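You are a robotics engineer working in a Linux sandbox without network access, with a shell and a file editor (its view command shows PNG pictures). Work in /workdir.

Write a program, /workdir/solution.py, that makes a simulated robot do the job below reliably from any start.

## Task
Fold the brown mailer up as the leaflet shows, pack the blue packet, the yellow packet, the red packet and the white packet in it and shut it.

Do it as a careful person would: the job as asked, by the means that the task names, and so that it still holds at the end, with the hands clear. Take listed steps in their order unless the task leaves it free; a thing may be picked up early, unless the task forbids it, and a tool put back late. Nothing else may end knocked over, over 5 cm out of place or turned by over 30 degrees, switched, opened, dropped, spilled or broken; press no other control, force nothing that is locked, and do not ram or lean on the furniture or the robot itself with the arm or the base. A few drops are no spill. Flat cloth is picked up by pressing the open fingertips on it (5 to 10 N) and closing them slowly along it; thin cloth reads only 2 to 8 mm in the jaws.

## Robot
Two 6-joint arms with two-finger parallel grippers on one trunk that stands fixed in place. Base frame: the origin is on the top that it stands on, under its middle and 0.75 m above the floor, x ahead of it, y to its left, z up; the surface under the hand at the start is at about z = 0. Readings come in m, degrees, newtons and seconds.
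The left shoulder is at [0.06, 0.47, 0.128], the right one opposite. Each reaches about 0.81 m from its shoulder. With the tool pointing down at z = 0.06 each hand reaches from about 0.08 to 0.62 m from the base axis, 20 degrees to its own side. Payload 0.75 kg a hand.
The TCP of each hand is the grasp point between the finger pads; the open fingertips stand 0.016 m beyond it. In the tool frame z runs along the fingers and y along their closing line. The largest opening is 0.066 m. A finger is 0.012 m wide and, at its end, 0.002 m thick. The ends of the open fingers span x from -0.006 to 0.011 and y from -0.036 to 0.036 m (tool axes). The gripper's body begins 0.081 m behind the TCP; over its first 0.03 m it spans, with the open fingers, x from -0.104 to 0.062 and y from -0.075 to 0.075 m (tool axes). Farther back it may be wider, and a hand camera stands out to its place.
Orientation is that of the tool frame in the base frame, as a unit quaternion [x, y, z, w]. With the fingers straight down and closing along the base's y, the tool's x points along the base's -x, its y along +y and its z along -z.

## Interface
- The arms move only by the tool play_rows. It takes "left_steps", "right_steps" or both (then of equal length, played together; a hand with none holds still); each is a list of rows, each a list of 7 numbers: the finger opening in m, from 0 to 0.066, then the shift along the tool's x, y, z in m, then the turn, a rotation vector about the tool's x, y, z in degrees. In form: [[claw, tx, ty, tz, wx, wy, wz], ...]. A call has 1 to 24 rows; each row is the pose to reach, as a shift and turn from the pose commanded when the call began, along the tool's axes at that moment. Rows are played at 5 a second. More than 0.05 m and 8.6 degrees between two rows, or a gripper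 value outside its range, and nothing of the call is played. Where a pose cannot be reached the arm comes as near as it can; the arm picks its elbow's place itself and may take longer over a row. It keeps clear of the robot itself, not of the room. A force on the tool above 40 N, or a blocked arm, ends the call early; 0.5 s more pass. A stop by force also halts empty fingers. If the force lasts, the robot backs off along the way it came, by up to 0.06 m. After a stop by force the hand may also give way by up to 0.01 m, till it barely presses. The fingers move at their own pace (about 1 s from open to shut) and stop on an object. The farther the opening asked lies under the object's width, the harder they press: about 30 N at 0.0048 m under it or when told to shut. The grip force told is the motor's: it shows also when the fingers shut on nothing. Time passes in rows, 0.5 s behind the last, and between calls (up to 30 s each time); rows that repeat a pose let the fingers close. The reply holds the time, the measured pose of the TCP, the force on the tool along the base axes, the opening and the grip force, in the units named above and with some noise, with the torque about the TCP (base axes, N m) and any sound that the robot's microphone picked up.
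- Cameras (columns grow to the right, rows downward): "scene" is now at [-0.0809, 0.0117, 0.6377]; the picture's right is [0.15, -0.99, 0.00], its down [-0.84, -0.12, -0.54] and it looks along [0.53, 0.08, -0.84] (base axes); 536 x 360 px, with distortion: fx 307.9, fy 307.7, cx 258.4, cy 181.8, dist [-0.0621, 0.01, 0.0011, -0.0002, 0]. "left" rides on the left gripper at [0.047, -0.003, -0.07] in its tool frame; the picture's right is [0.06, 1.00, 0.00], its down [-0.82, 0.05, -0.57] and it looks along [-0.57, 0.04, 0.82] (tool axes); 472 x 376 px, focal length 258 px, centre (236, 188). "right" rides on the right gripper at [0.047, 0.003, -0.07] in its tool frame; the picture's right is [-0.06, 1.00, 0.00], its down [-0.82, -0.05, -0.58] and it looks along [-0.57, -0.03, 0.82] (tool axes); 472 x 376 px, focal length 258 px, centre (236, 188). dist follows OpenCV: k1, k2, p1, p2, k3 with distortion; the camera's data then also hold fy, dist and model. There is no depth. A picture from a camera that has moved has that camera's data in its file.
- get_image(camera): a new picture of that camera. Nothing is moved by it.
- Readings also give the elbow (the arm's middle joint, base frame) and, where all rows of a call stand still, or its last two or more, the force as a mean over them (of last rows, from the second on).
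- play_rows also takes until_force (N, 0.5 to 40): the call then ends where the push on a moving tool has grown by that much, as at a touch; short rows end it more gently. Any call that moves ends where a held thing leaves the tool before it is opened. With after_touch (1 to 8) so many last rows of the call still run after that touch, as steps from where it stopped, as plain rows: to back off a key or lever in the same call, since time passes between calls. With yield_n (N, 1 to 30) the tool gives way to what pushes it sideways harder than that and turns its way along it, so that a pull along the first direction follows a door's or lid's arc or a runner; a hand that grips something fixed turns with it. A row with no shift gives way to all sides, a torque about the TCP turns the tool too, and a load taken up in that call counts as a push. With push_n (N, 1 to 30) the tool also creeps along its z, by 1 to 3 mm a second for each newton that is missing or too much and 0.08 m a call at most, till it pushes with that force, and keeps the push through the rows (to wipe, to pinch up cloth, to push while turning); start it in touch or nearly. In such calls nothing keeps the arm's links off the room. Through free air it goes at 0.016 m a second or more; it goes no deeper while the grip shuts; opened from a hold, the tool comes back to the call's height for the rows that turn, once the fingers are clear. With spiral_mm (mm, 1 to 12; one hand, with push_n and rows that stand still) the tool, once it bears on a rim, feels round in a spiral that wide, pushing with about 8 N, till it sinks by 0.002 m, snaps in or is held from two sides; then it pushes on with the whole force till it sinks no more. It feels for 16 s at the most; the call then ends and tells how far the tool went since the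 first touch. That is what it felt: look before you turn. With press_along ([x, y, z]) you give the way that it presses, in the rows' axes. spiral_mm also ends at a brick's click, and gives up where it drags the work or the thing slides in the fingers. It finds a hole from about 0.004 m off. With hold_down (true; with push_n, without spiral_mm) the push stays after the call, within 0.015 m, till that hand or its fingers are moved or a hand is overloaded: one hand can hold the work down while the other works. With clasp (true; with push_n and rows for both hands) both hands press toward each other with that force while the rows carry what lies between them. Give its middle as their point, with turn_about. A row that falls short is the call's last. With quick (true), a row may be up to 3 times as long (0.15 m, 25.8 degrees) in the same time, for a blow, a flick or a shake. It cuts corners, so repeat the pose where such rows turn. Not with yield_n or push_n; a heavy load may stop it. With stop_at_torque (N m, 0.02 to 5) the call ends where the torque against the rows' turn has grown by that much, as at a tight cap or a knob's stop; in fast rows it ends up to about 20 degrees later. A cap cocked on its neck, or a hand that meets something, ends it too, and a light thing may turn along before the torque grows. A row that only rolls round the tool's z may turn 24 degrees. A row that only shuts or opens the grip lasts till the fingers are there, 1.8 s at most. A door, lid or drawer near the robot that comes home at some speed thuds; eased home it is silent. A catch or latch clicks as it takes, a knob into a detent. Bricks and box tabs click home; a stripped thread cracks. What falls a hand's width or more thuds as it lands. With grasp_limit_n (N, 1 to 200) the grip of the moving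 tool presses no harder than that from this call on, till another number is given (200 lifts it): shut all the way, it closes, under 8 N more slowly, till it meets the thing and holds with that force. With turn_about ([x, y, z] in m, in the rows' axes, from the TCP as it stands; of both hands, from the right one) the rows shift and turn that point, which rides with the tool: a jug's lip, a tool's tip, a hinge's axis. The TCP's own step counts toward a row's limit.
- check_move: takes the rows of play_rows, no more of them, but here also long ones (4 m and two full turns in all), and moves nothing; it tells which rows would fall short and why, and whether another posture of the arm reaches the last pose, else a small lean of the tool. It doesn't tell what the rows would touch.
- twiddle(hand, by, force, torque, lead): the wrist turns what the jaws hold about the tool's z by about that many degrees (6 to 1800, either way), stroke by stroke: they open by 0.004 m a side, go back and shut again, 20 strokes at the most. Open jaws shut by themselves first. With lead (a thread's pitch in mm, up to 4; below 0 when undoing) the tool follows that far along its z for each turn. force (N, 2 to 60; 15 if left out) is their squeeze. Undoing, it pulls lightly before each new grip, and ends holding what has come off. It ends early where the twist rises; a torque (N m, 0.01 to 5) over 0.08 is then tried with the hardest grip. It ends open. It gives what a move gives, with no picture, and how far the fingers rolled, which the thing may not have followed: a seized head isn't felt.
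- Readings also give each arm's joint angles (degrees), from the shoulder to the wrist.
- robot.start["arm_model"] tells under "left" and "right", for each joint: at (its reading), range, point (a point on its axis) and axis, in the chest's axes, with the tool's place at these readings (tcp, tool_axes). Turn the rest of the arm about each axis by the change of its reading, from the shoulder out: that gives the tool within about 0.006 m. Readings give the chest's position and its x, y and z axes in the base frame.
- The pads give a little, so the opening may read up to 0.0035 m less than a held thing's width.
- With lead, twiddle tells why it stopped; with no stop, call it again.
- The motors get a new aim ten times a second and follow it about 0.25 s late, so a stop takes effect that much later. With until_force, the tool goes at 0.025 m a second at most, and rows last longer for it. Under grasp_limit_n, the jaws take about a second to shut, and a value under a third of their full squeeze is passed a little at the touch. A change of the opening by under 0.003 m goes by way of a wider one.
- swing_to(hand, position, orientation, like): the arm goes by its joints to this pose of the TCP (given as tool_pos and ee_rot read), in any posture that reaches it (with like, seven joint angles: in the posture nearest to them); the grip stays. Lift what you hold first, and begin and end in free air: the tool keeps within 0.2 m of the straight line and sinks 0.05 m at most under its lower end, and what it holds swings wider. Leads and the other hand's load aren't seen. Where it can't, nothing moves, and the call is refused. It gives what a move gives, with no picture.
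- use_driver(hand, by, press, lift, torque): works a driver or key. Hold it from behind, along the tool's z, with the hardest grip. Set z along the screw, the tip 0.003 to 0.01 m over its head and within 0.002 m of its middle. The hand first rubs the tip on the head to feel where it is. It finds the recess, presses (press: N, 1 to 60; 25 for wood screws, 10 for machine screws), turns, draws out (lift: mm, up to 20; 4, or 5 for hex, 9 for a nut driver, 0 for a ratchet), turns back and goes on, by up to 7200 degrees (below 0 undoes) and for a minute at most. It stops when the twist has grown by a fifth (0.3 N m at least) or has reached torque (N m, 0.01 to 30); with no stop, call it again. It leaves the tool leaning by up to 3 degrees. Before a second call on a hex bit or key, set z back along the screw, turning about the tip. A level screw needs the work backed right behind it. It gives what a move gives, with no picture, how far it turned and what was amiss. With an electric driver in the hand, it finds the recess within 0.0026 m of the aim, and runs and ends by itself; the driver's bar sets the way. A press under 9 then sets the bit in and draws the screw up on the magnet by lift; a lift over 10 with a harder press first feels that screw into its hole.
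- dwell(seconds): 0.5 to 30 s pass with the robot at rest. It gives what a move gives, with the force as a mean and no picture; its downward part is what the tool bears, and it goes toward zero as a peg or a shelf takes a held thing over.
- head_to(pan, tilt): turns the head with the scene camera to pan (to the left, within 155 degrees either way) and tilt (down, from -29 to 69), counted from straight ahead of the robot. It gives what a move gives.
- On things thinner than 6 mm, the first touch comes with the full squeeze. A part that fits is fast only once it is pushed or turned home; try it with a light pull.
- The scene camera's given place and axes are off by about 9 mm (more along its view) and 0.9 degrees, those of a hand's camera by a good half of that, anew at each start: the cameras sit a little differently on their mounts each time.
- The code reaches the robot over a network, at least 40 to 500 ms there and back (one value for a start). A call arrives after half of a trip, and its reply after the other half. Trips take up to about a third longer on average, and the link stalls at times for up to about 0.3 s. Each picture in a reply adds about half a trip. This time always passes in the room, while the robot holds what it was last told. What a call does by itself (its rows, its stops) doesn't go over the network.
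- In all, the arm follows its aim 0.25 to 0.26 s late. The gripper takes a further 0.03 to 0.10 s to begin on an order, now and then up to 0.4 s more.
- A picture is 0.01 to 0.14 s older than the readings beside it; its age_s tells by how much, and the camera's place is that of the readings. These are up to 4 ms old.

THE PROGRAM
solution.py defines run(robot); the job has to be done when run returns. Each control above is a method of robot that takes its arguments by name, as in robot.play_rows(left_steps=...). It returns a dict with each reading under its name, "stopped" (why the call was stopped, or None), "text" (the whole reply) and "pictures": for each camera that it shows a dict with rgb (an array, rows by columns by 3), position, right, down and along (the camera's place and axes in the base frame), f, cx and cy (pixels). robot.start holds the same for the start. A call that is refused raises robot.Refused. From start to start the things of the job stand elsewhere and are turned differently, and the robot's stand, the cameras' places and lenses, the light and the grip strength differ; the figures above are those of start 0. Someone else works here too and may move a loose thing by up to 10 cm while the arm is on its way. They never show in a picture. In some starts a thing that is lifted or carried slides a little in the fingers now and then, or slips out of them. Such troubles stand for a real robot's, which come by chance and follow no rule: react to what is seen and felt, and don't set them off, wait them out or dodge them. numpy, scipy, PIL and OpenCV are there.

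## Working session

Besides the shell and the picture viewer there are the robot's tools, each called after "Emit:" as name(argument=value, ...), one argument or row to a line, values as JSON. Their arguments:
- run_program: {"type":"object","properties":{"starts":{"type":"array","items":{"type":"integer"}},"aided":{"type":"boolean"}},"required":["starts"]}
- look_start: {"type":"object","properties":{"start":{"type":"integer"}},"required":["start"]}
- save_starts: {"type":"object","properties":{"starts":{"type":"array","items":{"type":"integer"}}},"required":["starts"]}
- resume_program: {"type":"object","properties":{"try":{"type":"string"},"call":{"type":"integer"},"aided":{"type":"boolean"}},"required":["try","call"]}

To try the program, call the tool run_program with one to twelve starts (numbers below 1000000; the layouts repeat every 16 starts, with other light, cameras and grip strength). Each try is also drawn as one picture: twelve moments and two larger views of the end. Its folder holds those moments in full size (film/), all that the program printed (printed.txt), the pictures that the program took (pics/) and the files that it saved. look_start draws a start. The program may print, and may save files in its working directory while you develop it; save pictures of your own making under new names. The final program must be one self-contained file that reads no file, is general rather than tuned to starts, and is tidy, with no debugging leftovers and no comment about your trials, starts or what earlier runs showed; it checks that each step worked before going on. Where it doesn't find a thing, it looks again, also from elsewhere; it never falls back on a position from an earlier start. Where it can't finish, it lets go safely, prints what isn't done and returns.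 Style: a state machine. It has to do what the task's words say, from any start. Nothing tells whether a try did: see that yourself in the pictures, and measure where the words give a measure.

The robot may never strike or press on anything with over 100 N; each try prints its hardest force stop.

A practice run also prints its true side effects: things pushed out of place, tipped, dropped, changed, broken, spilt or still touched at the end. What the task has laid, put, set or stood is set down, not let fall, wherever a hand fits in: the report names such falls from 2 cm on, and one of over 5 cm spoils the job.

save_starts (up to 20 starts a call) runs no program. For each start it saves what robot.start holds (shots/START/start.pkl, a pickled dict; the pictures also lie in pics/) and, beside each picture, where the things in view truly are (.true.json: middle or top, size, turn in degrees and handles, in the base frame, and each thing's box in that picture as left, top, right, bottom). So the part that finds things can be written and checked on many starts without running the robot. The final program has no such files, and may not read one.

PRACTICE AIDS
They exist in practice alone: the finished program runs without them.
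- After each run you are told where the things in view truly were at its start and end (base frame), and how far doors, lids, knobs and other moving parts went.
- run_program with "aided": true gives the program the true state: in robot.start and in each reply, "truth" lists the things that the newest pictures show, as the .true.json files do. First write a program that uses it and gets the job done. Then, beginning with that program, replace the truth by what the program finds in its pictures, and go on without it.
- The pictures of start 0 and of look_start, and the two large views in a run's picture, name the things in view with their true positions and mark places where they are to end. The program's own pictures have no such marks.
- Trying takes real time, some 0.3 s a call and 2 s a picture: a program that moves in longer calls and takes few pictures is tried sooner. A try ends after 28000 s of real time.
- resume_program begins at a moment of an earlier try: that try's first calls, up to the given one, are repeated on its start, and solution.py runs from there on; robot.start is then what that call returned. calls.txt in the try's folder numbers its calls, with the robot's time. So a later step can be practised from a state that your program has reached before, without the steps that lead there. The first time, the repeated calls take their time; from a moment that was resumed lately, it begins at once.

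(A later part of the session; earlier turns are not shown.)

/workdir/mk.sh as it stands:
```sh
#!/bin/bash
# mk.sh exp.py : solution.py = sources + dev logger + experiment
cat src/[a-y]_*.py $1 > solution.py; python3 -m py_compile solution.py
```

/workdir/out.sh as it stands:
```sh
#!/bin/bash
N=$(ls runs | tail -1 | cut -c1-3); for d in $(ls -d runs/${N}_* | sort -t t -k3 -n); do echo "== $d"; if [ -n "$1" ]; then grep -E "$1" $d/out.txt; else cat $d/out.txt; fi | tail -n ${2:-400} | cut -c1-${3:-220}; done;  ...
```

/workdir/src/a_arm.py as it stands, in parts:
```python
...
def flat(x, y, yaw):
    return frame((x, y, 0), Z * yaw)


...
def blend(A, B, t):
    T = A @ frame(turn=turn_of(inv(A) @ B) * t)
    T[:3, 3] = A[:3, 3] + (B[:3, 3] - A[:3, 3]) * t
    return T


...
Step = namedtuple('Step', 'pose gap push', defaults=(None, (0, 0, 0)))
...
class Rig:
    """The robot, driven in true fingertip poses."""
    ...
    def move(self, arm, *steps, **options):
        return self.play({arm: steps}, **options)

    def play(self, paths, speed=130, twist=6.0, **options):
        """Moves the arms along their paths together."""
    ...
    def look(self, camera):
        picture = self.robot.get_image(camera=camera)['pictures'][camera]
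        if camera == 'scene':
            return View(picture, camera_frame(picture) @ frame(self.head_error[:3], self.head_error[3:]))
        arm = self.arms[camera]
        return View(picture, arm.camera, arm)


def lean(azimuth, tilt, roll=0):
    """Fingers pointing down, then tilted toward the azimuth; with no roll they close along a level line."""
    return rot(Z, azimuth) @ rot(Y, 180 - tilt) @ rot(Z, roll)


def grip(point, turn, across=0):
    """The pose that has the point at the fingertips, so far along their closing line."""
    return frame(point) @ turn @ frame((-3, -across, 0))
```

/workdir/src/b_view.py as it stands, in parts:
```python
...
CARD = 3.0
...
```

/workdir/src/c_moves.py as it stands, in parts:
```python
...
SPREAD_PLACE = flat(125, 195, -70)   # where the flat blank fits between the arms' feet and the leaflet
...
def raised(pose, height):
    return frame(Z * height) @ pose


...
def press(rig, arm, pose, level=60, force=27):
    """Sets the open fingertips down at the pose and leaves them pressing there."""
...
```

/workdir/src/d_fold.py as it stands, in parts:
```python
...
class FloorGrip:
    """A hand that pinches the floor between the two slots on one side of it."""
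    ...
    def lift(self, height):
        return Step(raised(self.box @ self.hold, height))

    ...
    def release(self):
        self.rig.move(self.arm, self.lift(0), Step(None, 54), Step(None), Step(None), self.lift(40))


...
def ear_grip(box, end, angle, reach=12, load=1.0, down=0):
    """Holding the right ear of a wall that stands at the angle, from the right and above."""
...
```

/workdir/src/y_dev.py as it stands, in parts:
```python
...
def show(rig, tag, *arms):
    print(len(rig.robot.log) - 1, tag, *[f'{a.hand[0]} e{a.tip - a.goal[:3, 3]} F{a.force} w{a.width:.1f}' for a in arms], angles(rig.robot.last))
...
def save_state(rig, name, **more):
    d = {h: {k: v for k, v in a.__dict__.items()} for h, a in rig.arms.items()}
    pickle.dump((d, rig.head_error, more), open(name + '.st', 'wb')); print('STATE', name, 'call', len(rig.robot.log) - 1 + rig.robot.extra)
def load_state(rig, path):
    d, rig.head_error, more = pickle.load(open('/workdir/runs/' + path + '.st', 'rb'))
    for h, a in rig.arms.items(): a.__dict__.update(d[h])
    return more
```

```bash
cd /workdir && cat src/a_arm.py src/c_moves.py
```

```text
import itertools
from collections import namedtuple

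import cv2
import numpy as np
from scipy.optimize import least_squares
from scipy.spatial.transform import Rotation

# ---------------------------------------------------------------- geometry
# Lengths are in mm and angles in degrees; a frame is a 4 x 4 matrix.

HANDS = ('left', 'right')
X, Y, Z = np.eye(3)


def sin(a):
    return np.sin(np.radians(a))


def cos(a):
    return np.cos(np.radians(a))


def heading(v):
    return float(np.degrees(np.arctan2(v[1], v[0])))


def wrap(a, period=360):
    return (a + period / 2) % period - period / 2


def unit(v):
    return v / (np.linalg.norm(v, axis=-1, keepdims=True) + 1e-12)


def frame(shift=(0, 0, 0), turn=(0, 0, 0)):
    T = np.eye(4)
    T[:3, :3] = cv2.Rodrigues(np.radians(np.array(turn, float)))[0]
    T[:3, 3] = shift
    return T


def rot(axis, angle):
    return frame(turn=axis * angle)


def flat(x, y, yaw):
    return frame((x, y, 0), Z * yaw)


def inv(T):
    return np.linalg.inv(T)


def at(T, points):
    return np.asarray(points, float) @ T[:3, :3].T + T[:3, 3]


def turn_of(T):
    return Rotation.from_matrix(T[:3, :3]).as_rotvec(degrees=True)


def blend(A, B, t):
    T = A @ frame(turn=turn_of(inv(A) @ B) * t)
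    T[:3, 3] = A[:3, 3] + (B[:3, 3] - A[:3, 3]) * t
    return T


# ---------------------------------------------------------------- arms

UPPER_ARM, FOREARM, WRIST_TO_TIP, TCP_TO_TIP, ELBOW_CRANK = 305.9, 300.0, 215.7, 16.0, 11.22
SHOULDER = {'left': np.array([60, 470, 128.]), 'right': np.array([60, -470, 128.])}
MIRROR = {'left': np.array([-1, 1, 1, -1, 1, -1]), 'right': np.ones(6)}
STIFFNESS = np.array([1150, 5000, 4500, 1300, 1800, 400.])  # N mm per degree
OPEN = 66.0

# A pose is that of the point midway between the fingertips; push is the force to exert there.
Step = namedtuple('Step', 'pose gap push', defaults=(None, (0, 0, 0)))


def links(hand, q):
    """Frames after each joint; the last one is that of the fingertips."""
    waist = frame(SHOULDER[hand], Z * q[0])
    upper = waist @ rot(Y, q[1] + ELBOW_CRANK)
    fore = upper @ frame(Z * UPPER_ARM, Y * (q[2] - ELBOW_CRANK - 90))
    roll = fore @ frame(X * FOREARM, X * q[3])
    pitch = roll @ rot(Y, q[4])
    return waist, upper, fore, roll, pitch, pitch @ frame(X * WRIST_TO_TIP, X * q[5]) @ rot(Y, 90)


def forward(hand, q):
    return links(hand, q)[-1]


def inverse(hand, T):
    """Joint angles for a pose, elbow up and wrist bent down; None beyond reach."""
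    w = at(T, -Z * WRIST_TO_TIP) - SHOULDER[hand]
    a, b, d = UPPER_ARM, FOREARM, np.linalg.norm(w)
    if d > a + b - 0.5:
        return None
    lean = np.arctan2(np.hypot(w[0], w[1]), w[2]) - np.arccos((a * a + d * d - b * b) / (2 * a * d))
    shoulder = np.degrees(lean) - ELBOW_CRANK
    elbow = 180 + ELBOW_CRANK - np.degrees(np.arccos((a * a + b * b - d * d) / (2 * a * b)))
    W = (rot(Z, heading(w)) @ rot(Y, shoulder + elbow - 90)).T @ T @ rot(Y, -90)
    wrist = np.arctan2(W[1, 0], -W[2, 0]), np.arccos(np.clip(W[0, 0], -1, 1)), np.arctan2(W[0, 1], W[0, 2])
    return np.array([heading(w), shoulder, elbow, *np.degrees(wrist)])


def joint_axes(hand, q):
    """Each joint's axis, and the fingertips' velocity per radian of it."""
    frames = links(hand, q)
    axes = np.array([F[:3, k] for F, k in zip(frames, (2, 1, 1, 0, 1, 2))])
    return axes, np.cross(axes, frames[-1][:3, 3] - [F[:3, 3] for F in frames])


def droop(hand, q, way):
    """How far each joint rests from its aim, by gravity and by friction against the way it moves."""
    axes, _ = joint_axes(hand, q)
    tool = axes @ np.cross(axes[5], -Z)
    upper, fore = sin(q[1] + ELBOW_CRANK), cos(q[1] + q[2] - 90)
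    rising = np.array([-.14, -.78 + .28 * upper + .87 * fore, -.49 + .58 * fore + .05 * tool[2],
                       -.18 + .51 * tool[3], -.23 + .17 * tool[4], -.24])
    falling = np.array([.14, .27 + 1.45 * upper + .8 * fore + .29 * tool[1], .03 + .98 * fore + .09 * tool[2],
                        .18 + .51 * tool[3], .23 + .17 * tool[4], .24])
    return (rising + falling) / 2 + way * (rising - falling) / 2


def rows_between(A, B, stride, twist):
    change = inv(A) @ B
    return int(max(np.linalg.norm(change[:3, 3]) / stride, np.linalg.norm(turn_of(change)) / twist)) + 1


class Trouble(Exception):
    """A step did not work out."""


class Arm:
    """One arm: its calibration, where it is, and the pose that the robot was last told."""

    def __init__(self, hand, reply):
        self.hand = hand
        self.offsets, self.shift, self.mount_error = np.zeros(6), np.zeros(3), np.zeros(6)
        self.read(reply)
        self.gap = min(self.width + 0.1, OPEN)
        self.mount = inv(self.reported) @ camera_frame(reply['pictures'][hand])
        self.resync()

    def read(self, reply):
        h = self.hand
        self.reported = frame(1000 * np.array(reply[h + '_tool_pos']),
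                              Rotation.from_quat(reply[h + '_ee_rot']).as_rotvec(degrees=True)) @ frame(Z * TCP_TO_TIP)
        self.q = np.delete(reply[h + '_joint angles'], 2) * MIRROR[h]
        rest = self.reported[:3, 3] - forward(h, self.q)[:3, 3]
        self.q += np.degrees(np.linalg.pinv(joint_axes(h, self.q)[1].T) @ rest)
        self.force = np.array(reply.get(h + '_mean force', reply[h + '_force']))
        self.width = 1000 * reply[h + '_grip_width']

    def resync(self):
        self.told, self.way = self.reported, np.zeros(6)
        self.goal, self.goal_q, self.push = self.pose, self.q.copy(), np.zeros(3)

    def true_pose(self, q):
        return frame(self.shift) @ forward(self.hand, q + self.offsets)

    def joints_for(self, pose):
        q = inverse(self.hand, frame(-self.shift) @ pose)
        return None if q is None else q - self.offsets

    def reaches(self, pose):
        q = self.joints_for(pose)
        return q is not None and np.all(q > [-170, -100, 32, -170, 12, -168]) and np.all(q < [170, 67, 168, 170, 122, 168])

    @property
    def pose(self):
        return self.true_pose(self.q)

    @property
    def tip(self):
        return self.pose[:3, 3]

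    @property
    def camera(self):
        return self.pose @ self.mount @ frame(self.mount_error[:3], self.mount_error[3:])

    def calibrate(self, values):
        self.offsets, self.shift, self.mount_error = values[:6], values[6:9], values[9:]
        self.goal = self.true_pose(self.goal_q)

    def subdivide(self, steps, stride, twist):
        """The path through the steps, cut into rows."""
        rows, last = [], Step(self.goal, self.gap, self.push)
        for step in steps:
            step = step if isinstance(step, Step) else Step(step)
            step = Step(last.pose if step.pose is None else step.pose,
                        last.gap if step.gap is None else step.gap, np.array(step.push, float))
            n = max(rows_between(last.pose, step.pose, stride, twist),
                    abs(step.gap - last.gap) / 14, np.linalg.norm(step.push - last.push) / 8)
            for t in np.linspace(0, 1, int(np.ceil(n)) + 1)[1:]:
                rows.append(Step(blend(last.pose, step.pose, t), last.gap + (step.gap - last.gap) * t,
                                 last.push + (step.push - last.push) * t))
            last = step
        return rows

    def aim(self, step):
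        """The pose to tell the robot so that the fingertips truly get to the step."""
        q = self.joints_for(step.pose)
        if q is None:
            raise Trouble(f'the {self.hand} hand cannot reach {np.round(step.pose[:3, 3])}')
        self.way = np.clip(self.way + (q - self.goal_q) / 0.1, -1, 1)
        self.goal, self.gap, self.push, self.goal_q = *step, q
        strain = joint_axes(self.hand, q)[1] @ step.push / STIFFNESS
        return forward(self.hand, q - droop(self.hand, q, self.way) + strain)

    def row(self, aim, gap):
        tcp = frame(-Z * TCP_TO_TIP)
        change = inv(self.told @ tcp) @ aim @ tcp
        return [float(v) for v in (np.clip(gap, 0, OPEN) / 1000, *change[:3, 3] / 1000, *turn_of(change))]


def camera_frame(picture):
    T = frame(1000 * np.array(picture['position']))
    T[:3, :3] = Rotation.from_matrix(np.column_stack([picture[k] for k in ('right', 'down', 'along')])).as_matrix()
    return T


class Rig:
    """The robot, driven in true fingertip poses."""

    def __init__(self, robot):
        self.robot = robot
        self.left, self.right = (Arm(h, robot.start) for h in HANDS)
        self.arms = {'left': self.left, 'right': self.right}
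        self.head_error = np.zeros(6)
        self.heard = ''

    def take(self, reply):
        for arm in self.arms.values():
            arm.read(reply)
        self.heard += reply['text']

    def swing(self, arm, pose):
        """Goes to the pose by the joints, which also ends any doubt about what the robot was told."""
        arm.told = arm.aim(Step(pose, arm.gap, np.zeros(3)))
        self.take(self.robot.swing_to(hand=arm.hand, position=(at(arm.told, -Z * TCP_TO_TIP) / 1000).tolist(),
                                      orientation=Rotation.from_matrix(arm.told[:3, :3]).as_quat().tolist()))

    def move(self, arm, *steps, **options):
        return self.play({arm: steps}, **options)

    def play(self, paths, speed=130, twist=6.0, **options):
        """Moves the arms along their paths together."""
        steps = [arm.subdivide(path, speed / 5, twist) for arm, path in paths.items()]
        rows, last = [], [arm.told for arm in paths]
        for k in range(max(map(len, steps))):
            now = [path[min(k, len(path) - 1)] for path in steps]
            aims = [arm.aim(step) for arm, step in zip(paths, now)]
            parts = max(rows_between(a, b, 46, 8.4) for a, b in zip(last, aims))
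            rows += [[(blend(a, b, (i + 1) / parts), step.gap) for a, b, step in zip(last, aims, now)] for i in range(parts)]
            last = aims
        for first in range(0, len(rows), 24):
            call = dict(zip(paths, zip(*rows[first:first + 24])))
            reply = self.robot.play_rows(**{arm.hand + '_steps': [arm.row(*r) for r in call[arm]] for arm in paths}, **options)
            self.take(reply)
            for arm in paths:
                arm.told = call[arm][-1][0]
            if reply['stopped'] or 'out of reach' in reply['text']:
                for arm in paths:
                    arm.resync()
                raise Trouble(reply['stopped'] or 'a pose was out of reach')

    def look(self, camera):
        picture = self.robot.get_image(camera=camera)['pictures'][camera]
        if camera == 'scene':
            return View(picture, camera_frame(picture) @ frame(self.head_error[:3], self.head_error[3:]))
        arm = self.arms[camera]
        return View(picture, arm.camera, arm)


def lean(azimuth, tilt, roll=0):
    """Fingers pointing down, then tilted toward the azimuth; with no roll they close along a level line."""
    return rot(Z, azimuth) @ rot(Y, 180 - tilt) @ rot(Z, roll)


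def grip(point, turn, across=0):
    """The pose that has the point at the fingertips, so far along their closing line."""
    return frame(point) @ turn @ frame((-3, -across, 0))


# ---------------------------------------------------------------- plain moves

SPREAD_PLACE = flat(125, 195, -70)   # where the flat blank fits between the arms' feet and the leaflet
BOX_PLACE = flat(245, 70, -90)       # where both hands reach it
REST = {'left': grip((290, 430, 200), lean(-20, 0)), 'right': grip((260, -250, 200), lean(45, 0))}
SURVEY_POSES = {
    'left': [((240, 330, 170), -60, 0, 0), ((290, 280, 130), -130, 14, -30), ((330, 230, 150), 180, 12, -25),
             ((250, 150, 110), -60, 22, -45), ((230, 230, 140), 40, 14, 0), ((200, 300, 100), -10, 18, 0)],
    'right': [((230, -20, 170), 75, 22, 0), ((260, 50, 120), 105, 20, -35), ((190, 20, 90), 70, 5, -35),
              ((250, -10, 110), 45, 18, 45), ((220, 110, 110), 75, 35, 15)]}


def raised(pose, height):
    return frame(Z * height) @ pose


def above(pose, level):
    return raised(pose, max(level - pose[2, 3], 0))


def survey_arms(rig, survey, hands=HANDS):
    """Calibrates the arms by pictures of the flat blank from several sides."""
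    for hand in hands:
        arm, views = rig.arms[hand], []
        for point, *turn in SURVEY_POSES[hand]:
            rig.move(arm, grip(point, lean(*turn)), speed=220, twist=8)
            views.append(rig.look(hand))
            if survey.add(views[-1], 60 if survey.count(arm) < 2 else 0) and survey.count(arm) < 4:
                survey.solve()
        rig.move(arm, REST[hand], speed=220, twist=8)
    return survey.solve()


def feel_down(rig, arm, pose):
    """Lowers the fingertips until they bear on something; returns how far above the pose that is."""
    rig.move(arm, raised(pose, 1), speed=40)
    for depth in range(1, 11, 2):
        before = arm.tip[2]
        if arm.force[2] < 14:
            rig.move(arm, raised(pose, -depth))
        if before - arm.tip[2] < 1:
            return arm.tip[2] - pose[2, 3]
    raise Trouble('the fingertips found nothing to bear on')


def hover(rig, arm, pose, gap, level):
    """Goes up to the level, across, and down to just above the pose."""
    rig.move(arm, above(arm.goal, level), Step(above(pose, level), gap), raised(pose, 9), speed=220, twist=8)


def press(rig, arm, pose, level=60, force=27):
    """Sets the open fingertips down at the pose and leaves them pressing there."""
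    hover(rig, arm, pose, OPEN, level)
    feel_down(rig, arm, pose)
    for _ in range(5):
        if arm.force[2] > force - 3:
            return
        rig.move(arm, Step(None, None, arm.push - Z * min(force - arm.force[2], 12) * 0.8))
```

```bash
cd /workdir && cat src/d_fold.py src/y_dev.py ex/e7.py
```

```text
# ---------------------------------------------------------------- folding
# side is 1 for the mailer's right and -1 for its left; end is 1 for its back and -1 for its front.

SLOT, WALL_CREASE, EAR_CREASE, EAR = 101.4, 66.5, 104.7, 62.8


def crease_moment(angle, length):
    """N mm that a fresh crease puts up against being folded that far."""
    return 0.0167 * length * (min(angle, 15.5 + 0.447 * angle) + 9.7)


class FloorGrip:
    """A hand that pinches the floor between the two slots on one side of it."""

    def __init__(self, rig, arm, box, side):
        self.rig, self.arm, self.box = rig, arm, box
        self.hold = frame((side * SLOT - 4, 0, CARD)) @ lean(0, 30) @ frame(-X * 8.4)
        hover(rig, arm, box @ self.hold, OPEN, 70)
        self.hold = raised(self.hold, feel_down(rig, arm, box @ self.hold))
        rig.move(arm, Step(box @ flat(18, 0, 0) @ self.hold, None, 5 * box[:3, 0] - 8 * Z), speed=30)
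        rig.move(arm, Step(None, None, -8 * Z), *[Step(None, 38, -8 * Z)] * 4)
        self.hold = frame((side * SLOT + 4, 0, 0)) @ lean(0, 30) @ frame(-X * 8.4)
        self.hold[2, 3] = arm.tip[2]
        self.box = box @ flat(10, 0, 0)
        show(rig, 'pinch', arm)

    def slide(self, goal):
        self.rig.move(self.arm, *[raised(blend(self.box, goal, t) @ self.hold, 2) for t in np.linspace(0, 1, 6)], speed=80, twist=3)
        self.box = goal
        show(self.rig, 'slid', self.arm)

    def lift(self, height):
        return Step(raised(self.box @ self.hold, height))

    def bear(self, force=14):
        return Step(self.box @ self.hold, None, -Z * force)

    def release(self):
        self.rig.move(self.arm, self.lift(0), Step(None, 54), Step(None), Step(None), self.lift(40))


class Crease:
    """A crease at table level and the finger that works it from outside; the frame's x points the way it folds."""

    def __init__(self, hinge, length, roll):
        self.hinge, self.length, self.roll = hinge, length, roll

    def pad(self, x, z, tilt=9, gap=OPEN, push=0):
        pose = self.hinge @ grip((x, 0, z), lean(0, tilt, self.roll), -np.sign(self.roll) * gap / 2)
        return Step(pose, gap, self.hinge[:3, 0] * push)

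    def arc(self, angle, radius, *more):
        c, s, half = cos(angle), sin(angle), CARD / 2
        return self.pad(-radius * c - half * s, half + radius * s - half * c, *more)


def pry(rig, arm, crease, level=60):
    """Presses a pad against a flat panel's edge, lifts it ajar by friction and puts the fingertip under it."""
    edge = -crease.length
    hover(rig, arm, crease.pad(edge - 7, 0).pose, OPEN, level)
    crease.hinge = raised(crease.hinge, feel_down(rig, arm, crease.pad(edge - 7, 0).pose))
    print('level', crease.hinge[2, 3])
    rig.move(arm, crease.pad(edge - 7, -0.5), crease.pad(edge, -0.5, push=12), speed=20)
    show(rig, 'pushed', arm)
    rig.move(arm, crease.pad(edge + 2, 17, push=12), speed=30)
    show(rig, 'pried', arm)
    rig.move(arm, crease.pad(edge - 6, 19), crease.pad(edge - 7, 3), crease.pad(edge + 10, 3), speed=50)
    show(rig, 'under', arm)


def wall_frame(end, angle):
    return frame((0, end * WALL_CREASE, CARD / 2), Z * (90 - 90 * end)) @ rot(X, angle)


def ear_grip(box, end, angle, reach=12, load=1.0, down=0):
    """Holding the right ear of a wall that stands at the angle, from the right and above."""
    wall, pitch, lever = wall_frame(end, angle), 50 - 22 * sin(angle) ** 2, 38
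    back = wall[:3, :3].T @ (cos(pitch), 0, sin(pitch))
    across = unit(np.cross(back, Y))
    turn = np.eye(4)
    turn[:3, :3] = np.column_stack([np.cross(back, across), across, -back])
    wall = box @ wall
    return Step(wall @ grip((end * EAR_CREASE, lever, 0) + reach * unit(back * (1, 0, 1)), turn), None,
                wall[:3, 2] * load * crease_moment(angle, 208) / lever - Z * down)


def open_wall(rig, floor, end):
    holder, arm, box, wait = rig.left, rig.right, floor.box, Step(None)

    def scoop(reach, z):
        return box @ grip((EAR_CREASE + reach, end * (WALL_CREASE + 34), z), lean(180, 40, 90 * end), -end * 15)

    hover(rig, arm, scoop(EAR + 10, 4), 30, 60)
    rig.play({holder: [floor.lift(18), wait, wait, wait, floor.lift(0), floor.bear(9)],
              arm: [scoop(EAR + 10, 4), wait, scoop(EAR - 6, 4), scoop(EAR - 10, 4), scoop(EAR - 15, 8), ear_grip(box, end, 0, 40).pose]})
    show(rig, 'ear', holder, arm)
    rig.move(arm, Step(None, 14), ear_grip(box, end, 0).pose, Step(None, 0), wait, wait, speed=60)
    show(rig, 'grasp', holder, arm)
    save_state(rig, 'ear', hold=floor.hold)
    for angles in ((0, 10, 20, 30), (45, 60, 72)):
        rig.move(arm, *[ear_grip(box, end, a) for a in angles], twist=5)
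        show(rig, 'roll', holder, arm)


import pickle, sys, os, traceback
np.set_printoptions(suppress=True, precision=1, linewidth=200)
class Logged:
    def __init__(s, robot):
        s._r = robot; s.start = s.last = robot.start; s.Refused = robot.Refused; s.log = [('start', {}, robot.start)]; s.said = s.extra = 0
        if 'left' not in s.start.get('pictures', {}) or 'left_tool_pos' not in s.start:
            s.extra = 4; s.start = dict(robot.dwell(seconds=0.5)); s.start['pictures'] = {c: robot.get_image(camera=c)['pictures'][c] for c in ('left', 'right', 'scene')}
    def __getattr__(s, n):
        def f(**kw):
            r = getattr(s._r, n)(**kw); s.log.append((n, kw, r)); s.last = r
            if r.get('stopped'): print('STOP', len(s.log) - 1, r['stopped'])
            for w in ('out of reach', 'click', 'thud'):
                if w in r['text'] and n != 'check_move' and s.said < 8: s.said += w == 'out of reach'; print('TEXT', len(s.log) - 1, [l[:200] for l in r['text'].split('\n') if w in l])
            return r
        return f
    def save(s): pickle.dump(s.log, open('log.pkl', 'wb'))
def angles(r):
    o = []
    for t in r.get('truth', []):
        if t['name'] == 'brown mailer': o.append('M%d,%d,%d/%d/%d' % (*[round(1000 * c) for c in t['centre']], t['yaw'], t['tilt']))
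        elif 'now' in t and abs(t['now']) > 0.5: o.append(''.join(w[0] for w in t['name'].split()[2:]) + '=%g' % t['now'])
    return ' '.join(sorted(o))
def show(rig, tag, *arms):
    print(len(rig.robot.log) - 1, tag, *[f'{a.hand[0]} e{a.tip - a.goal[:3, 3]} F{a.force} w{a.width:.1f}' for a in arms], angles(rig.robot.last))
def known(rig):
    rig.left.calibrate(np.r_[0.35, 0.25, -0.35, -3, -1.2, -0.5, 0, -0.6, 0, np.zeros(6)])
    rig.right.calibrate(np.r_[-0.45, 0, 0.4, -2.4, 2.15, 1.5, 0.3, 0.6, 0.5, np.zeros(6)])
    for a in rig.arms.values(): rig.swing(a, a.pose)
    return flat(143.2, 213.1, -96.1)
def run(robot):
    L = Logged(robot); sys.stdout = open('out.txt', 'w', buffering=1)
    try: main(L)
    except Exception as e: print('EXC', repr(e), [(f.name, f.lineno) for f in traceback.extract_tb(e.__traceback__)][1:])
    finally: L.save()
def start_no(): return int(os.getcwd().split('start')[-1].split('_')[0])
def variant(): return start_no() // 16
def ang(robot, name): return ([t['now'] for t in robot.last.get('truth', []) if t['name'] == 'brown mailer ' + name] + [None])[0]
def true_thing(robot, name):
    for n, kw, r in robot.log[::-1]:
        for t in r.get('truth', []):
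            if t['name'] == name: return flat(1000 * t['centre'][0], 1000 * t['centre'][1], t['yaw'])
def xyz(T): return np.r_[T[:2, 3], heading(T[:3, 0])]
def save_state(rig, name, **more):
    d = {h: {k: v for k, v in a.__dict__.items()} for h, a in rig.arms.items()}
    pickle.dump((d, rig.head_error, more), open(name + '.st', 'wb')); print('STATE', name, 'call', len(rig.robot.log) - 1 + rig.robot.extra)
def load_state(rig, path):
    d, rig.head_error, more = pickle.load(open('/workdir/runs/' + path + '.st', 'rb'))
    for h, a in rig.arms.items(): a.__dict__.update(d[h])
    return more
def main(robot):
    rig = Rig(robot); L, R = rig.left, rig.right; st = load_state(rig, '026_start0/ear')
    f = FloorGrip.__new__(FloorGrip); f.rig, f.arm, f.box, f.hold = rig, L, SPREAD_PLACE, st['hold']
    rig.move(R, *[ear_grip(f.box, 1, a) for a in (0, 10, 20, 30, 45, 60, 76)], twist=5); show(rig, 'roll', L, R)
    B = flat(235, 55, -90); way = [blend(SPREAD_PLACE, B, t) for t in [0, 0, 0] + list(np.linspace(0, 1, 16))]
    rig.play({L: [Step(raised(b @ f.hold, 2)) for b in way], R: [ear_grip(b, 1, 60, load=.5) for b in way]}); f.box = B; show(rig, 'there', L, R); rig.look('scene')
    save_state(rig, 'there', hold=f.hold)
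    rig.move(R, ear_grip(B, 1, 60, load=0)); f.release(); show(rig, 'released', R)
    press(rig, L, B @ grip((-205, 0, CARD), lean(0, 15))); show(rig, 'hold', L, R); save_state(rig, 'hold', B=B)
    for angles in ((65, 78, 90), (105, 120, 135), (150, 165, 178)):
        rig.move(R, *[ear_grip(B, 1, a, down=5 * (a < 130)) for a in angles], twist=5); show(rig, 'roll', R); rig.look('scene')
    rig.move(R, *[ear_grip(B, 1, a, load=0) for a in range(165, 89, -15)]); show(rig, 'back', R)
    rig.move(R, Step(None, 24), Step(None), ear_grip(B, 1, 90, 80, 0)); show(rig, 'free'); save_state(rig, 'free', B=B)
```

```bash
cd /workdir && cat src/b_view.py plan.py dev.py crop.py; ./out.sh
```

```text
# ---------------------------------------------------------------- pictures

def sample(image, pixels):
    p = np.float32(pixels).reshape(len(pixels), -1, 2)
    if not len(p):
        return np.zeros(pixels.shape[:-1] + image.shape[2:])
    values = cv2.remap(np.float32(image), p[..., 0], p[..., 1], cv2.INTER_LINEAR)
    return values.reshape(pixels.shape[:-1] + image.shape[2:])


class View:
    """A picture, the frame of its camera, and which of its pixels show card and which the mat."""

    def __init__(self, picture, camera, arm=None):
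        self.picture, self.camera, self.arm = picture, camera, arm
        self.q = arm.q.copy() if arm else None
        self.rgb = np.float32(picture['rgb'])
        r, g, b = cv2.GaussianBlur(self.rgb, (0, 0), 1.0).transpose(2, 0, 1)
        self.card = np.float32((r > g) & (g > 1.1 * b) & (r > 50) & (r < 1.6 * g) & (b > 0.35 * r) & (r > 1.3 * b))
        self.mat = np.float32((g > 1.3 * r + 3) & (g > 0.85 * b))

    def project(self, points, camera=None):
        p = self.picture
        local = at(inv(self.camera if camera is None else camera), points)
        x, y = (np.clip(local[..., k] / np.maximum(local[..., 2], 1), -3, 3) for k in (0, 1))
        if 'dist' in p:
            k1, k2, p1, p2, k3 = p['dist']
            r = x * x + y * y
            x, y = x * k + 2 * p1 * x * y + p2 * (r + 2 * x * x), y * k + p1 * (r + 2 * y * y) + 2 * p2 * x * y
        return np.stack([x * p['f'] + p['cx'] - .5, y * p.get('fy', p['f']) + p['cy'] - .5], -1)

    def inside(self, pixels, margin=2):
        return np.all((pixels >= margin) & (pixels <= np.array(self.rgb.shape[1::-1]) - 1 - margin), axis=-1)

    def normals(self, points, tangents, outward):
        """Pixels of points on edges, and the edges' outward normals in the picture."""
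        pixels = self.project(points)
        n = unit((self.project(points + .1 * tangents) - pixels)[:, ::-1] * [1, -1])
        return pixels, n * np.sign(np.sum((self.project(points + .1 * outward) - pixels) * n, 1))[:, None]


# Points of a model, the pixels at which their edges were found, and those edges' normals.
Match = namedtuple('Match', 'points pixels normals')


def misfit(view, match, camera):
    return np.sum((view.project(match.points, camera) - match.pixels) * match.normals, 1)


def along_edges(corners, spacing=5.0, inset=2.5):
    """Points along a chain of corners, and the chain's direction at each."""
    points, tangents = [], []
    corners = np.array(corners, float)
    for a, b in zip(corners, corners[1:]):
        length = np.linalg.norm(b - a)
        if length > 3 * inset:
            for t in np.linspace(inset, length - inset, max(2, int(length / spacing))):
                points.append(a + unit(b - a) * t)
                tangents.append(unit(b - a))
    return np.array(points), np.array(tangents)


# ---------------------------------------------------------------- the flat blank
# Its frame: origin under the middle of the floor, x to the right wall, y to the lid.

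CARD = 3.0
RIGHT_OUTLINE = (
    [(0, -118.3), (7.8, -121.5), (11, -129.3), (104, -129.3)],
    [(106, -127.7), (143, -125.7), (167.5, -113.5), (167.5, -73)],
    [(173, -64.2), (239, -61.3), (239, -48), (242, -46), (242, -24.5), (239, -22.5), (239, 22.5),
     (242, 24.5), (242, 46), (239, 48), (239, 61.3), (173, 64.2)],
    [(167.5, 73), (167.5, 114), (143, 126.3), (110, 128.5)],
    [(104, 135.7), (114, 140), (124, 147), (132, 156), (140, 167), (152, 188), (152, 235), (98.5, 252)],
    [(93, 261), (93, 298), (87.7, 310.7), (75, 316), (0, 316)])


def blank_edges():
    chains = [[(x, y, 0) for x, y in c] for c in RIGHT_OUTLINE] + [[(-x, y, 0) for x, y in c[::-1]] for c in RIGHT_OUTLINE]
    points, tangents = (np.vstack(part) for part in zip(*map(along_edges, chains)))
    return points, tangents, np.cross(tangents, Z)


EDGE_POINTS, EDGE_TANGENTS, EDGE_OUTWARD = blank_edges()


def outline_score(view, places, band, camera=None, shifts=np.zeros((1, 2))):
    """For each place or pixel shift: how much of the outline has card within it and mat without."""
    card = cv2.GaussianBlur(view.card - view.mat, (0, 0), 2)
    inner, outer = (sample(card, view.project(np.array([at(P, (EDGE_POINTS + side * band * EDGE_OUTWARD)[::2]) for P in places]), camera)
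                           + shifts[:, None]) for side in (-1, 1))
    return np.mean(np.maximum(inner, 0) * np.maximum(-outer, 0) + np.minimum(inner, 0) - np.maximum(outer, 0), 1)


def find_blank(view):
    """Rough frame of the flat blank in a scene picture, or None."""
    cell, half = 8.0, 44
    xs, ys = np.arange(-400, 860, cell), np.arange(-600, 1000, cell)
    ground = np.stack(np.meshgrid(xs, ys, [CARD], indexing='ij'), -1)[:, :, 0]
    plan = sample(view.card - view.mat, view.project(ground))
    right = np.vstack(RIGHT_OUTLINE)
    polygon = np.vstack([right, right[::-1] * [-1, 1]])
    best = (0, None)
    for yaw in range(0, 360, 3):
        shape = np.zeros((2 * half + 1,) * 2, np.float32)
        cv2.fillPoly(shape, [np.int32((polygon @ rot(Z, yaw)[:2, :2].T / cell + half)[:, ::-1] * 16)], 1, shift=4)
        scores = cv2.matchTemplate(plan, 2 * shape - cv2.dilate(shape, np.ones((7, 7))), cv2.TM_CCORR) / shape.sum()
        i, j = np.unravel_index(scores.argmax(), scores.shape)
        if scores[i, j] > best[0]:
            best = scores[i, j], flat(xs[i + half], ys[j + half], yaw)
    return best[1] if best[0] > 0.6 else None


def match_outline(view, place, search=0):
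    """Finds the flat blank's outline in a picture, up to search pixels from where it is expected."""
    local = View(view.picture, inv(place) @ view.camera)
    if search:
        shifts = np.array(list(itertools.product(np.arange(-search, search + 1, 4.0), repeat=2)))
        rolled = [local.camera @ rot(Z, roll) for roll in (-6, -3, 0, 3, 6)]
        scores = np.array([outline_score(local, [np.eye(4)], 7, camera, shifts) for camera in rolled])
        k, j = np.unravel_index(scores.argmax(), scores.shape)
        seen = EDGE_POINTS[local.inside(local.project(EDGE_POINTS, rolled[k]) + shifts[j])]
        wanted = local.project(seen, rolled[k]) + shifts[j]
        fit = least_squares(lambda a: np.r_[(local.project(seen, rolled[k] @ frame(a[:3], a[3:])) - wanted).ravel(), a[:3]], np.zeros(6))
        local.camera = rolled[k] @ frame(fit.x[:3], fit.x[3:])
    red = cv2.GaussianBlur(view.rgb[..., 0], (0, 0), 0.7)
    for reach in (20, 12, 6, 4, 3):
        facing = np.sum((local.camera[:3, 3] - EDGE_POINTS) * EDGE_OUTWARD, 1) > 0
        points = EDGE_POINTS + np.outer(np.where(facing, CARD / 2, CARD), Z)
        pixels, normals = local.normals(points, EDGE_TANGENTS, EDGE_OUTWARD)
        n = normals[:, None]
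        line = pixels[:, None] + np.arange(-reach, reach + .1, .25)[:, None] * n
        drop = (sample(red, line - n) - sample(red, line + n)) * view.inside(line)
        drop *= (sample(view.card, line - 4 * n) > .5) * (sample(view.mat, line + 5 * n) > .5)
        found = drop.max(1) > 12
        if found.sum() < 40:
            return None
        match = Match(points[found], line[np.arange(len(line)), drop.argmax(1)][found], normals[found])
        fit = least_squares(lambda a: np.r_[misfit(view, match, local.camera @ frame(a[:3], a[3:])), a * reach * .04],
                            np.zeros(6), loss='cauchy', f_scale=reach / 6)
        local.camera = local.camera @ frame(fit.x[:3], fit.x[3:])
    good = np.abs(misfit(view, match, local.camera)) < 1.5
    return Match(*(part[good] for part in match)) if good.mean() > 0.75 else None


# ---------------------------------------------------------------- calibration

FINGER_OUTLINE = [(13, 41.5, -20), (8.4, 34, 0), (8.4, 33, 0), (-1.8, 33, 0), (-8.5, 34.2, -30)]
ARM_SPREAD = np.r_[1.5, 1, 1, 3, 3, 3, 1.5, 1.5, 1.5, 4, 4, 8, .5, .5, .5]
HEAD_SPREAD = np.r_[5, 5, 15, .8, .8, .8]


def match_fingers(views, mount):
    """Finds the open fingers' ends, which stand still through all pictures of a hand camera."""
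    view = View(views[0].picture, mount)
    light = np.mean([np.log(v.rgb.max(2) + np.ptp(v.rgb, axis=2) + 10) for v in views], 0)
    points, tangents = along_edges(FINGER_OUTLINE, 1.2, 1.5)
    points, tangents = (np.vstack([part, part * [1, -1, 1]]) for part in (points, tangents))
    middle = np.outer(np.sign(points[:, 1]), [0, 35, 0]) - 5 * Z
    pixels, normals = view.normals(points, tangents, unit(points - middle))
    shifts = np.array(list(itertools.product(np.arange(-14, 14.1, .7), np.arange(-14, 14.1, .7), np.arange(-15, 15.1, 2.5))))
    soft = cv2.GaussianBlur(light, (0, 0), 1.5)
    tried = view.project(points - shifts[:, None] @ mount[:3, :3].T)
    rise = np.clip(sample(soft, tried + 3 * normals) - sample(soft, tried - 3 * normals), -.6, .6)
    n = normals[:, None]
    line = tried[rise.sum(1).argmax()][:, None] + np.arange(-5, 5.1, .25)[:, None] * n
    sharp = cv2.GaussianBlur(np.exp(light), (0, 0), 0.8)
    rise = sample(sharp, line + n) - sample(sharp, line - n)
    return Match(points, line[np.arange(len(line)), rise.argmax(1)], normals)


class Survey:
    """Fits the arms' joint offsets, the cameras' mounts and the blank's places to all pictures of it."""

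    def __init__(self, rig):
        self.rig, self.places, self.sightings, self.fingers = rig, [], [], {}

    @property
    def place(self):
        return flat(*self.places[-1])

    def new_place(self, place):
        self.places.append(np.array([*place[:2, 3], heading(place[:3, 0])]))

    def add(self, view, search=0):
        match = match_outline(view, self.place, search)
        if match:
            self.sightings.append((view, len(self.places) - 1, match))
        return match is not None

    def count(self, arm):
        return sum(view.arm is arm for view, _, _ in self.sightings)

    def solve(self):
        rig = self.rig

        def split(a):
            return dict(zip(HANDS, (a[:15], a[15:30]))), a[30:36], a[36:].reshape(-1, 3)

        def errors(a):
            arms, head, places = split(a)
            mounts = {h: rig.arms[h].mount @ frame(v[9:12], v[12:]) for h, v in arms.items()}
            parts = [misfit(view, match, mounts[h]) for h, (view, match) in self.fingers.items()]
            for view, k, match in self.sightings:
                if view.arm:
                    h = view.arm.hand
                    camera = frame(arms[h][6:9]) @ forward(h, view.q + arms[h][:6]) @ mounts[h]
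                else:
                    camera = camera_frame(view.picture) @ frame(head[:3], head[3:])
                parts.append(misfit(view, match, inv(flat(*places[k])) @ camera))
            e = np.concatenate(parts)
            return np.r_[e / (1 + e * e / 4) ** .25 / 3, arms['left'] / ARM_SPREAD, arms['right'] / ARM_SPREAD, head / HEAD_SPREAD]

        start = np.concatenate([np.r_[arm.offsets, arm.shift, arm.mount_error] for arm in rig.arms.values()] + [rig.head_error] + self.places)
        fit = least_squares(errors, start, method='lm', max_nfev=15 * len(start))
        arms, rig.head_error, places = split(fit.x)
        self.places = list(places)
        for h, values in arms.items():
            rig.arms[h].calibrate(values)
        return 3 * np.median(np.abs(fit.fun))
exec(open('/workdir/dev.py').read())
def boxpts(x,y,z,n=3): return np.array(list(itertools.product(*[np.linspace(*a,max(2,int(abs(a[1]-a[0])/9)+1)) for a in (x,y,z)])))
BODY={'rail':boxpts((-22,25),(-75,75),(-97,-112)),'motor':boxpts((-35,12),(-28,28),(-112,-215)),'small':boxpts((40,62),(-10,10),(-78,-100)),'big':boxpts((-104,-60),(-22,22),(-105,-145))}
def shape(gap):
    f=[(x,s*(gap/2+t*w),-z) for z,a,b,w in [(8,-7,13,4),(16,-8,14,6),(30,-11,17,10),(45,-15,21,15),(60,-18,24,20),(75,-17,22,25),(90,-15,20,25)] for x in (a,(a+b)/2,b) for s in(-1,1) for t in (0,1)]
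    return dict(BODY,finger=np.array(f))
def joints(hand,poses,tag=''):
    P=[]; poses=[p.pose if isinstance(p,Step) else p for p in poses]; poses=[p for p in poses if p is not None]
    for a,b in zip(poses,poses[1:]+poses[-1:]): P+=[blend(a,b,t) for t in np.linspace(0,1,rows_between(a,b,15,4)+1)[:-1]]
    Q=[inverse(hand,p) for p in P]
    if any(q is None for q in Q): print(tag,'UNREACHABLE',sum(q is None for q in Q),len(Q))
    Q=np.array([q for q in Q if q is not None])
    if not len(Q): return P
    low={k:min(at(p,v)[:,2].min() for p in P) for k,v in BODY.items()}; allp=np.vstack([at(p,v) for p in P for v in BODY.values()])
    print(tag,'q',' '.join('%d..%d'%(a,b) for a,b in zip(Q.min(0),Q.max(0))),'jump %d'%np.abs(np.diff(np.vstack([Q,Q[-1]]),axis=0)).max(),'low',min(low,key=low.get),round(min(low.values())),'pole %d'%np.hypot(*allp[:,:2].T).min(),'leaflet %d'%(393+.36*allp[:,2]-allp[:,0]+1e3*(allp[:,1]>175)).min())
    return P
def felt(hand,pose,d):
    q=inverse(hand,pose); ax,J=joint_axes(hand,q); J=np.c_[J,ax]
    w=np.sign(np.linalg.solve(J.T,np.r_[d,0,0,0])); tau=(droop(hand,q,0*w)-droop(hand,q,w))*STIFFNESS
    C=(J[:,:3].T/STIFFNESS)@J[:,:3]*np.pi/180
    return f'q2 {q[2]:.0f} fr {np.linalg.solve(J,tau)[:3]} k {d@np.linalg.solve(C,d):.1f}/{1/(d@C@d):.1f}'
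import glob,pickle
exec(''.join(open(f).read() for f in sorted(glob.glob('/workdir/src/[a-x]_*.py'))))
np.set_printoptions(suppress=True,precision=1,linewidth=200)
def load(r): return pickle.load(open(sorted(glob.glob(f'/workdir/runs/{r}*'))[0]+'/log.pkl','rb'))
def shot(i): return pickle.load(open(f'/workdir/shots/{i}/start.pkl','rb'))
class Fake:
    def __init__(s,start): s.start=start
import sys,glob
from PIL import Image,ImageDraw
# crop.py x0 y0 x1 y1 scale cols [skip] [run] : crops of the newest run's scene pictures
a=sys.argv[1:]; b=[int(x) for x in a[:4]]; sc=float(a[4]); cols=int(a[5]); skip=int(a[6]) if len(a)>6 else 0
r=sorted(glob.glob('runs/'+(a[7] if len(a)>7 else '')+'*'))[-1]; fs=sorted(glob.glob(r+'/pics/*_scene.png'))[skip:]
W,H=int((b[2]-b[0])*sc),int((b[3]-b[1])*sc); o=Image.new('RGB',(W*min(cols,len(fs)),H*((len(fs)+cols-1)//cols)))
for k,f in enumerate(fs):
    i=Image.open(f).convert('RGB').crop(b).resize((W,H),Image.LANCZOS).point(lambda v:int(255*(v/255)**.75)); ImageDraw.Draw(i).text((2,2),f[-13:-10],fill=(255,255,0)); o.paste(i,(k%cols*W,k//cols*H))
o.save('v/m.png')
== runs/027_start0
1 roll l e[ 0.1  0.5 -0.5] F[-2.   2.8 19. ] w41.1 r e[ 4.1 -3.7  0.2] F[12.1  8.6 -7.1] w2.2 M123,196,2/-69/0 bw=71.9 rbe=9.3 riw=2.6 row=4.5 rwt=3.1
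STOP 2 stopped in row 8 (left hand): the force on the tool passed its limit at 40 N (the readings are from after the stop); the commanded pose is now the measured one
EXC Trouble('stopped in row 8 (left hand): the force on the tool passed its limit at 40 N (the readings are from after the stop); the commanded pose is now the measured one') [('main', 729), ('play', 269)]
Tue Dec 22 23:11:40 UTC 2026
```

View /workdir/start0/pics/000_scene.png

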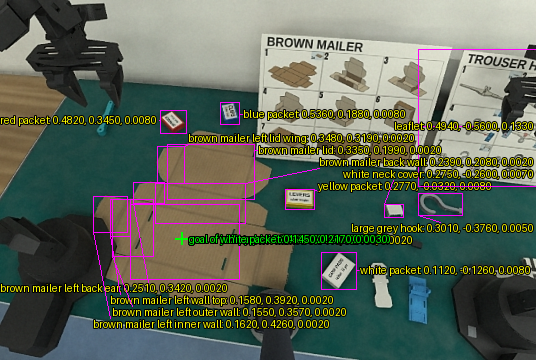

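```bash
cd /workdir && cat > ex/e8.py <<'E'
def main(robot):
    rig = Rig(robot); L, R = rig.left, rig.right; st = load_state(rig, '026_start0/ear')
    f = FloorGrip.__new__(FloorGrip); f.rig, f.arm, f.box, f.hold = rig, L, SPREAD_PLACE, st['hold']
    rig.move(R, *[ear_grip(f.box, 1, a) for a in (0, 10, 20, 30, 45, 60)], twist=5); show(rig, 'roll', L, R)
    for h in (0, 2, 4, 6):
        rig.move(L, f.lift(h)); show(rig, 'lift%d' % h, L, R)
    B = flat(235, 55, -90); way = [blend(SPREAD_PLACE, B, t) for t in list(np.linspace(0, 1, 16))[1:]]
    for k in range(0, 15, 3):
        rig.play({L: [Step(raised(b @ f.hold, 6)) for b in way[k:k+3]], R: [ear_grip(b, 1, 50, load=.5) for b in way[k:k+3]]}); show(rig, 'go', L, R)
    f.box = B;  rig.look('scene')
    save_state(rig, 'there', hold=f.hold)
    rig.move(R, ear_grip(B, 1, 50, load=0)); f.release(); show(rig, 'released', R)
    press(rig, L, B @ grip((-205, 0, CARD), lean(0, 15))); show(rig, 'hold', L, R); save_state(rig, 'hold', B=B)
    for angles in ((65, 78, 90), (105, 120, 135), (150, 165, 178)):
        rig.move(R, *[ear_grip(B, 1, a, down=5 * (a < 130)) for a in angles], twist=5); show(rig, 'roll', R); rig.look('scene')
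    rig.move(R, *[ear_grip(B, 1, a, load=0) for a in range(165, 89, -15)]); show(rig, 'back', R)
    rig.move(R, Step(None, 24), Step(None), ear_grip(B, 1, 90, 80, 0)); show(rig, 'free'); save_state(rig, 'free', B=B)
E
./mk.sh ex/e8.py
```

```text
(no output)
```

Emit:
resume_program(
  try="026_start0",
  call=13,
  aided=true,
)

```text
start 0: the program ran to its end; ended at 36 s after 8 calls; force stops 0; side effects: sample box right back ear is still touched; sample box left back ear is still touched; picture: runs/028_start0/film.png
truly, at the start (base frame, m): brown mailer middle [0.141, 0.218, 0.002], turned -96.0 degrees; blue packet middle [0.536, 0.188, 0.008], turned -158.0 degrees; brown mailer inside top [0.145, 0.217, 0.003], turned -96.0 degrees; yellow packet middle [0.277, -0.032, 0.008], turned -87.0 degrees; red packet middle [0.482, 0.345, 0.008], turned 49.0 degrees; white packet middle [0.112, -0.126, 0.008], turned -33.0 degrees; leaflet middle [0.494, -0.56, 0.133], turned -90.0 degrees; large grey hook middle [0.301, -0.376, 0.005], turned -10.0 degrees; brown mailer left back ear middle [0.251, 0.342, 0.002], turned to 0.0 degrees (shut 90.0, open 0.0); brown mailer left lid wing middle [0.348, 0.319, 0.002], turned to 0.0 degrees (shut 90.0, open 0.0); brown mailer left wall top middle [0.158, 0.392, 0.002], turned to 0.0 degrees (shut 90.0, open 0.0); brown mailer left outer wall middle [0.155, 0.357, 0.002], turned to 0.0 degrees (shut 90.0, open 0.0); brown mailer left inner wall middle [0.162, 0.426, 0.002], turned to 0.0 degrees (shut 90.0, open 0.0); white neck cover middle [0.275, -0.26, 0.007], turned -78.0 degrees; brown mailer back wall middle [0.239, 0.208, 0.002], turned to -0.0 degrees (shut 90.0, open 0.0);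 brown mailer lid middle [0.335, 0.199, 0.002], turned to -0.0 degrees (shut 90.0, open 0.0)
truly, at the end (base frame, m): brown mailer middle [0.113, 0.196, 0.003], turned -67.0 degrees; blue packet middle [0.536, 0.188, 0.008], turned -158.0 degrees; brown mailer inside top [0.117, 0.198, 0.005], turned -67.0 degrees; yellow packet middle [0.282, -0.032, 0.008], turned -95.0 degrees; red packet middle [0.482, 0.345, 0.008], turned 49.0 degrees; white packet middle [0.112, -0.126, 0.008], turned -33.0 degrees; brown mailer right back ear middle [0.233, 0.102, 0.035], turned to 20.0 degrees (shut 90.0, open 0.0); brown mailer right outer wall middle [0.167, 0.067, 0.003], turned to 0.2 degrees (shut 90.0, open 0.0); brown mailer right wall top middle [0.18, 0.035, 0.003], turned to 1.0 degrees (shut 90.0, open 0.0); brown mailer right lid wing middle [0.287, 0.138, 0.112], turned to 0.1 degrees (shut 90.0, open 0.0); brown mailer right inner wall middle [0.193, 0.003, 0.005], turned to 1.1 degrees (shut 90.0, open 0.0); brown mailer right front ear middle [0.076, 0.034, 0.002], turned to 0.5 degrees (shut 90.0, open 0.0); brown mailer back wall middle [0.191, 0.228, 0.031], turned to 55.2 degrees (shut 90.0, open 0.0); brown mailer front wall middle [0.023, 0.159, 0.002], turned to 1.2 degrees (shut 90.0, open 0.0); brown mailer lid middle [0.24, 0.249, 0.111], turned to -0.1 degrees (shut 90.0, open 0.0); brown mailer tuck flap middle [0.287, 0.269, 0.188], turned to -0.0 degrees (shut 90.0, open 0.0)
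truly, parts that move: brown mailer left back ear turns from 90 (shut) to 0 (open) degrees: 0 at the start, 0 to 0 on the way, 0 at the end; brown mailer left lid wing turns from 90 (shut) to 0 (open) degrees: 0 at the start, 0 to 0 on the way, 0 at the end; brown mailer left wall top turns from 90 (shut) to 0 (open) degrees: 0 at the start, 0 to 0 on the way, 0 at the end; brown mailer left outer wall turns from 90 (shut) to 0 (open) degrees: 0 at the start, 0 to 0 on the way, 0 at the end; brown mailer left inner wall turns from 90 (shut) to 0 (open) degrees: 0 at the start, 0 to 0 on the way, 0 at the end; brown mailer back wall turns from 90 (shut) to 0 (open) degrees: -0 at the start, -0 to 55.3 on the way, 55.2 at the end; brown mailer lid turns from 90 (shut) to 0 (open) degrees: -0 at the start, -0.1 to -0 on the way, -0.1 at the end; brown mailer right back ear turns from 90 (shut) to 0 (open) degrees: 50.4 at the start, 20 to 50.6 on the way, 20 at the end
```

```bash
cd /workdir && ./out.sh
```

```text
== runs/028_start0
1 roll l e[ 0.1  0.5 -0.5] F[-2.4  1.8 19.7] w41.1 r e[ 4.9 -3.2 -0.3] F[11.1  7.8 -7.7] w2.2 M123,196,2/-69/0 bw=53.8 rbe=20.5 riw=1.9 row=5.3 rwt=2.2
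2 lift0 l e[-0.1  0.5 -0.5] F[-1.8  4.6 12.8] w41.1 r e[ 4.6 -3.3 -0. ] F[10.4  8.  -6.9] w2.2 M123,196,2/-69/0 bw=54.5 rbe=20.2 riw=1.9 row=5.3 rwt=2.2
3 lift2 l e[-2.   1.3 -0.6] F[ 0.2 -5.6 -5.6] w41.1 r e[ 2.1 -2.1  2.4] F[ 8.7  7.  -5.6] w1.9 M120,195,2/-68/1 bw=55.3 fw=0.8 rbe=20.1 riw=1.9 row=4.5 rwt=2.2
STOP 4 stopped in row 1 (left hand): the held thing left the tool; the commanded pose is now the measured one
EXC Trouble('stopped in row 1 (left hand): the held thing left the tool; the commanded pose is now the measured one') [('main', 729), ('move', 248), ('play', 269)]
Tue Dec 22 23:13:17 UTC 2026
```

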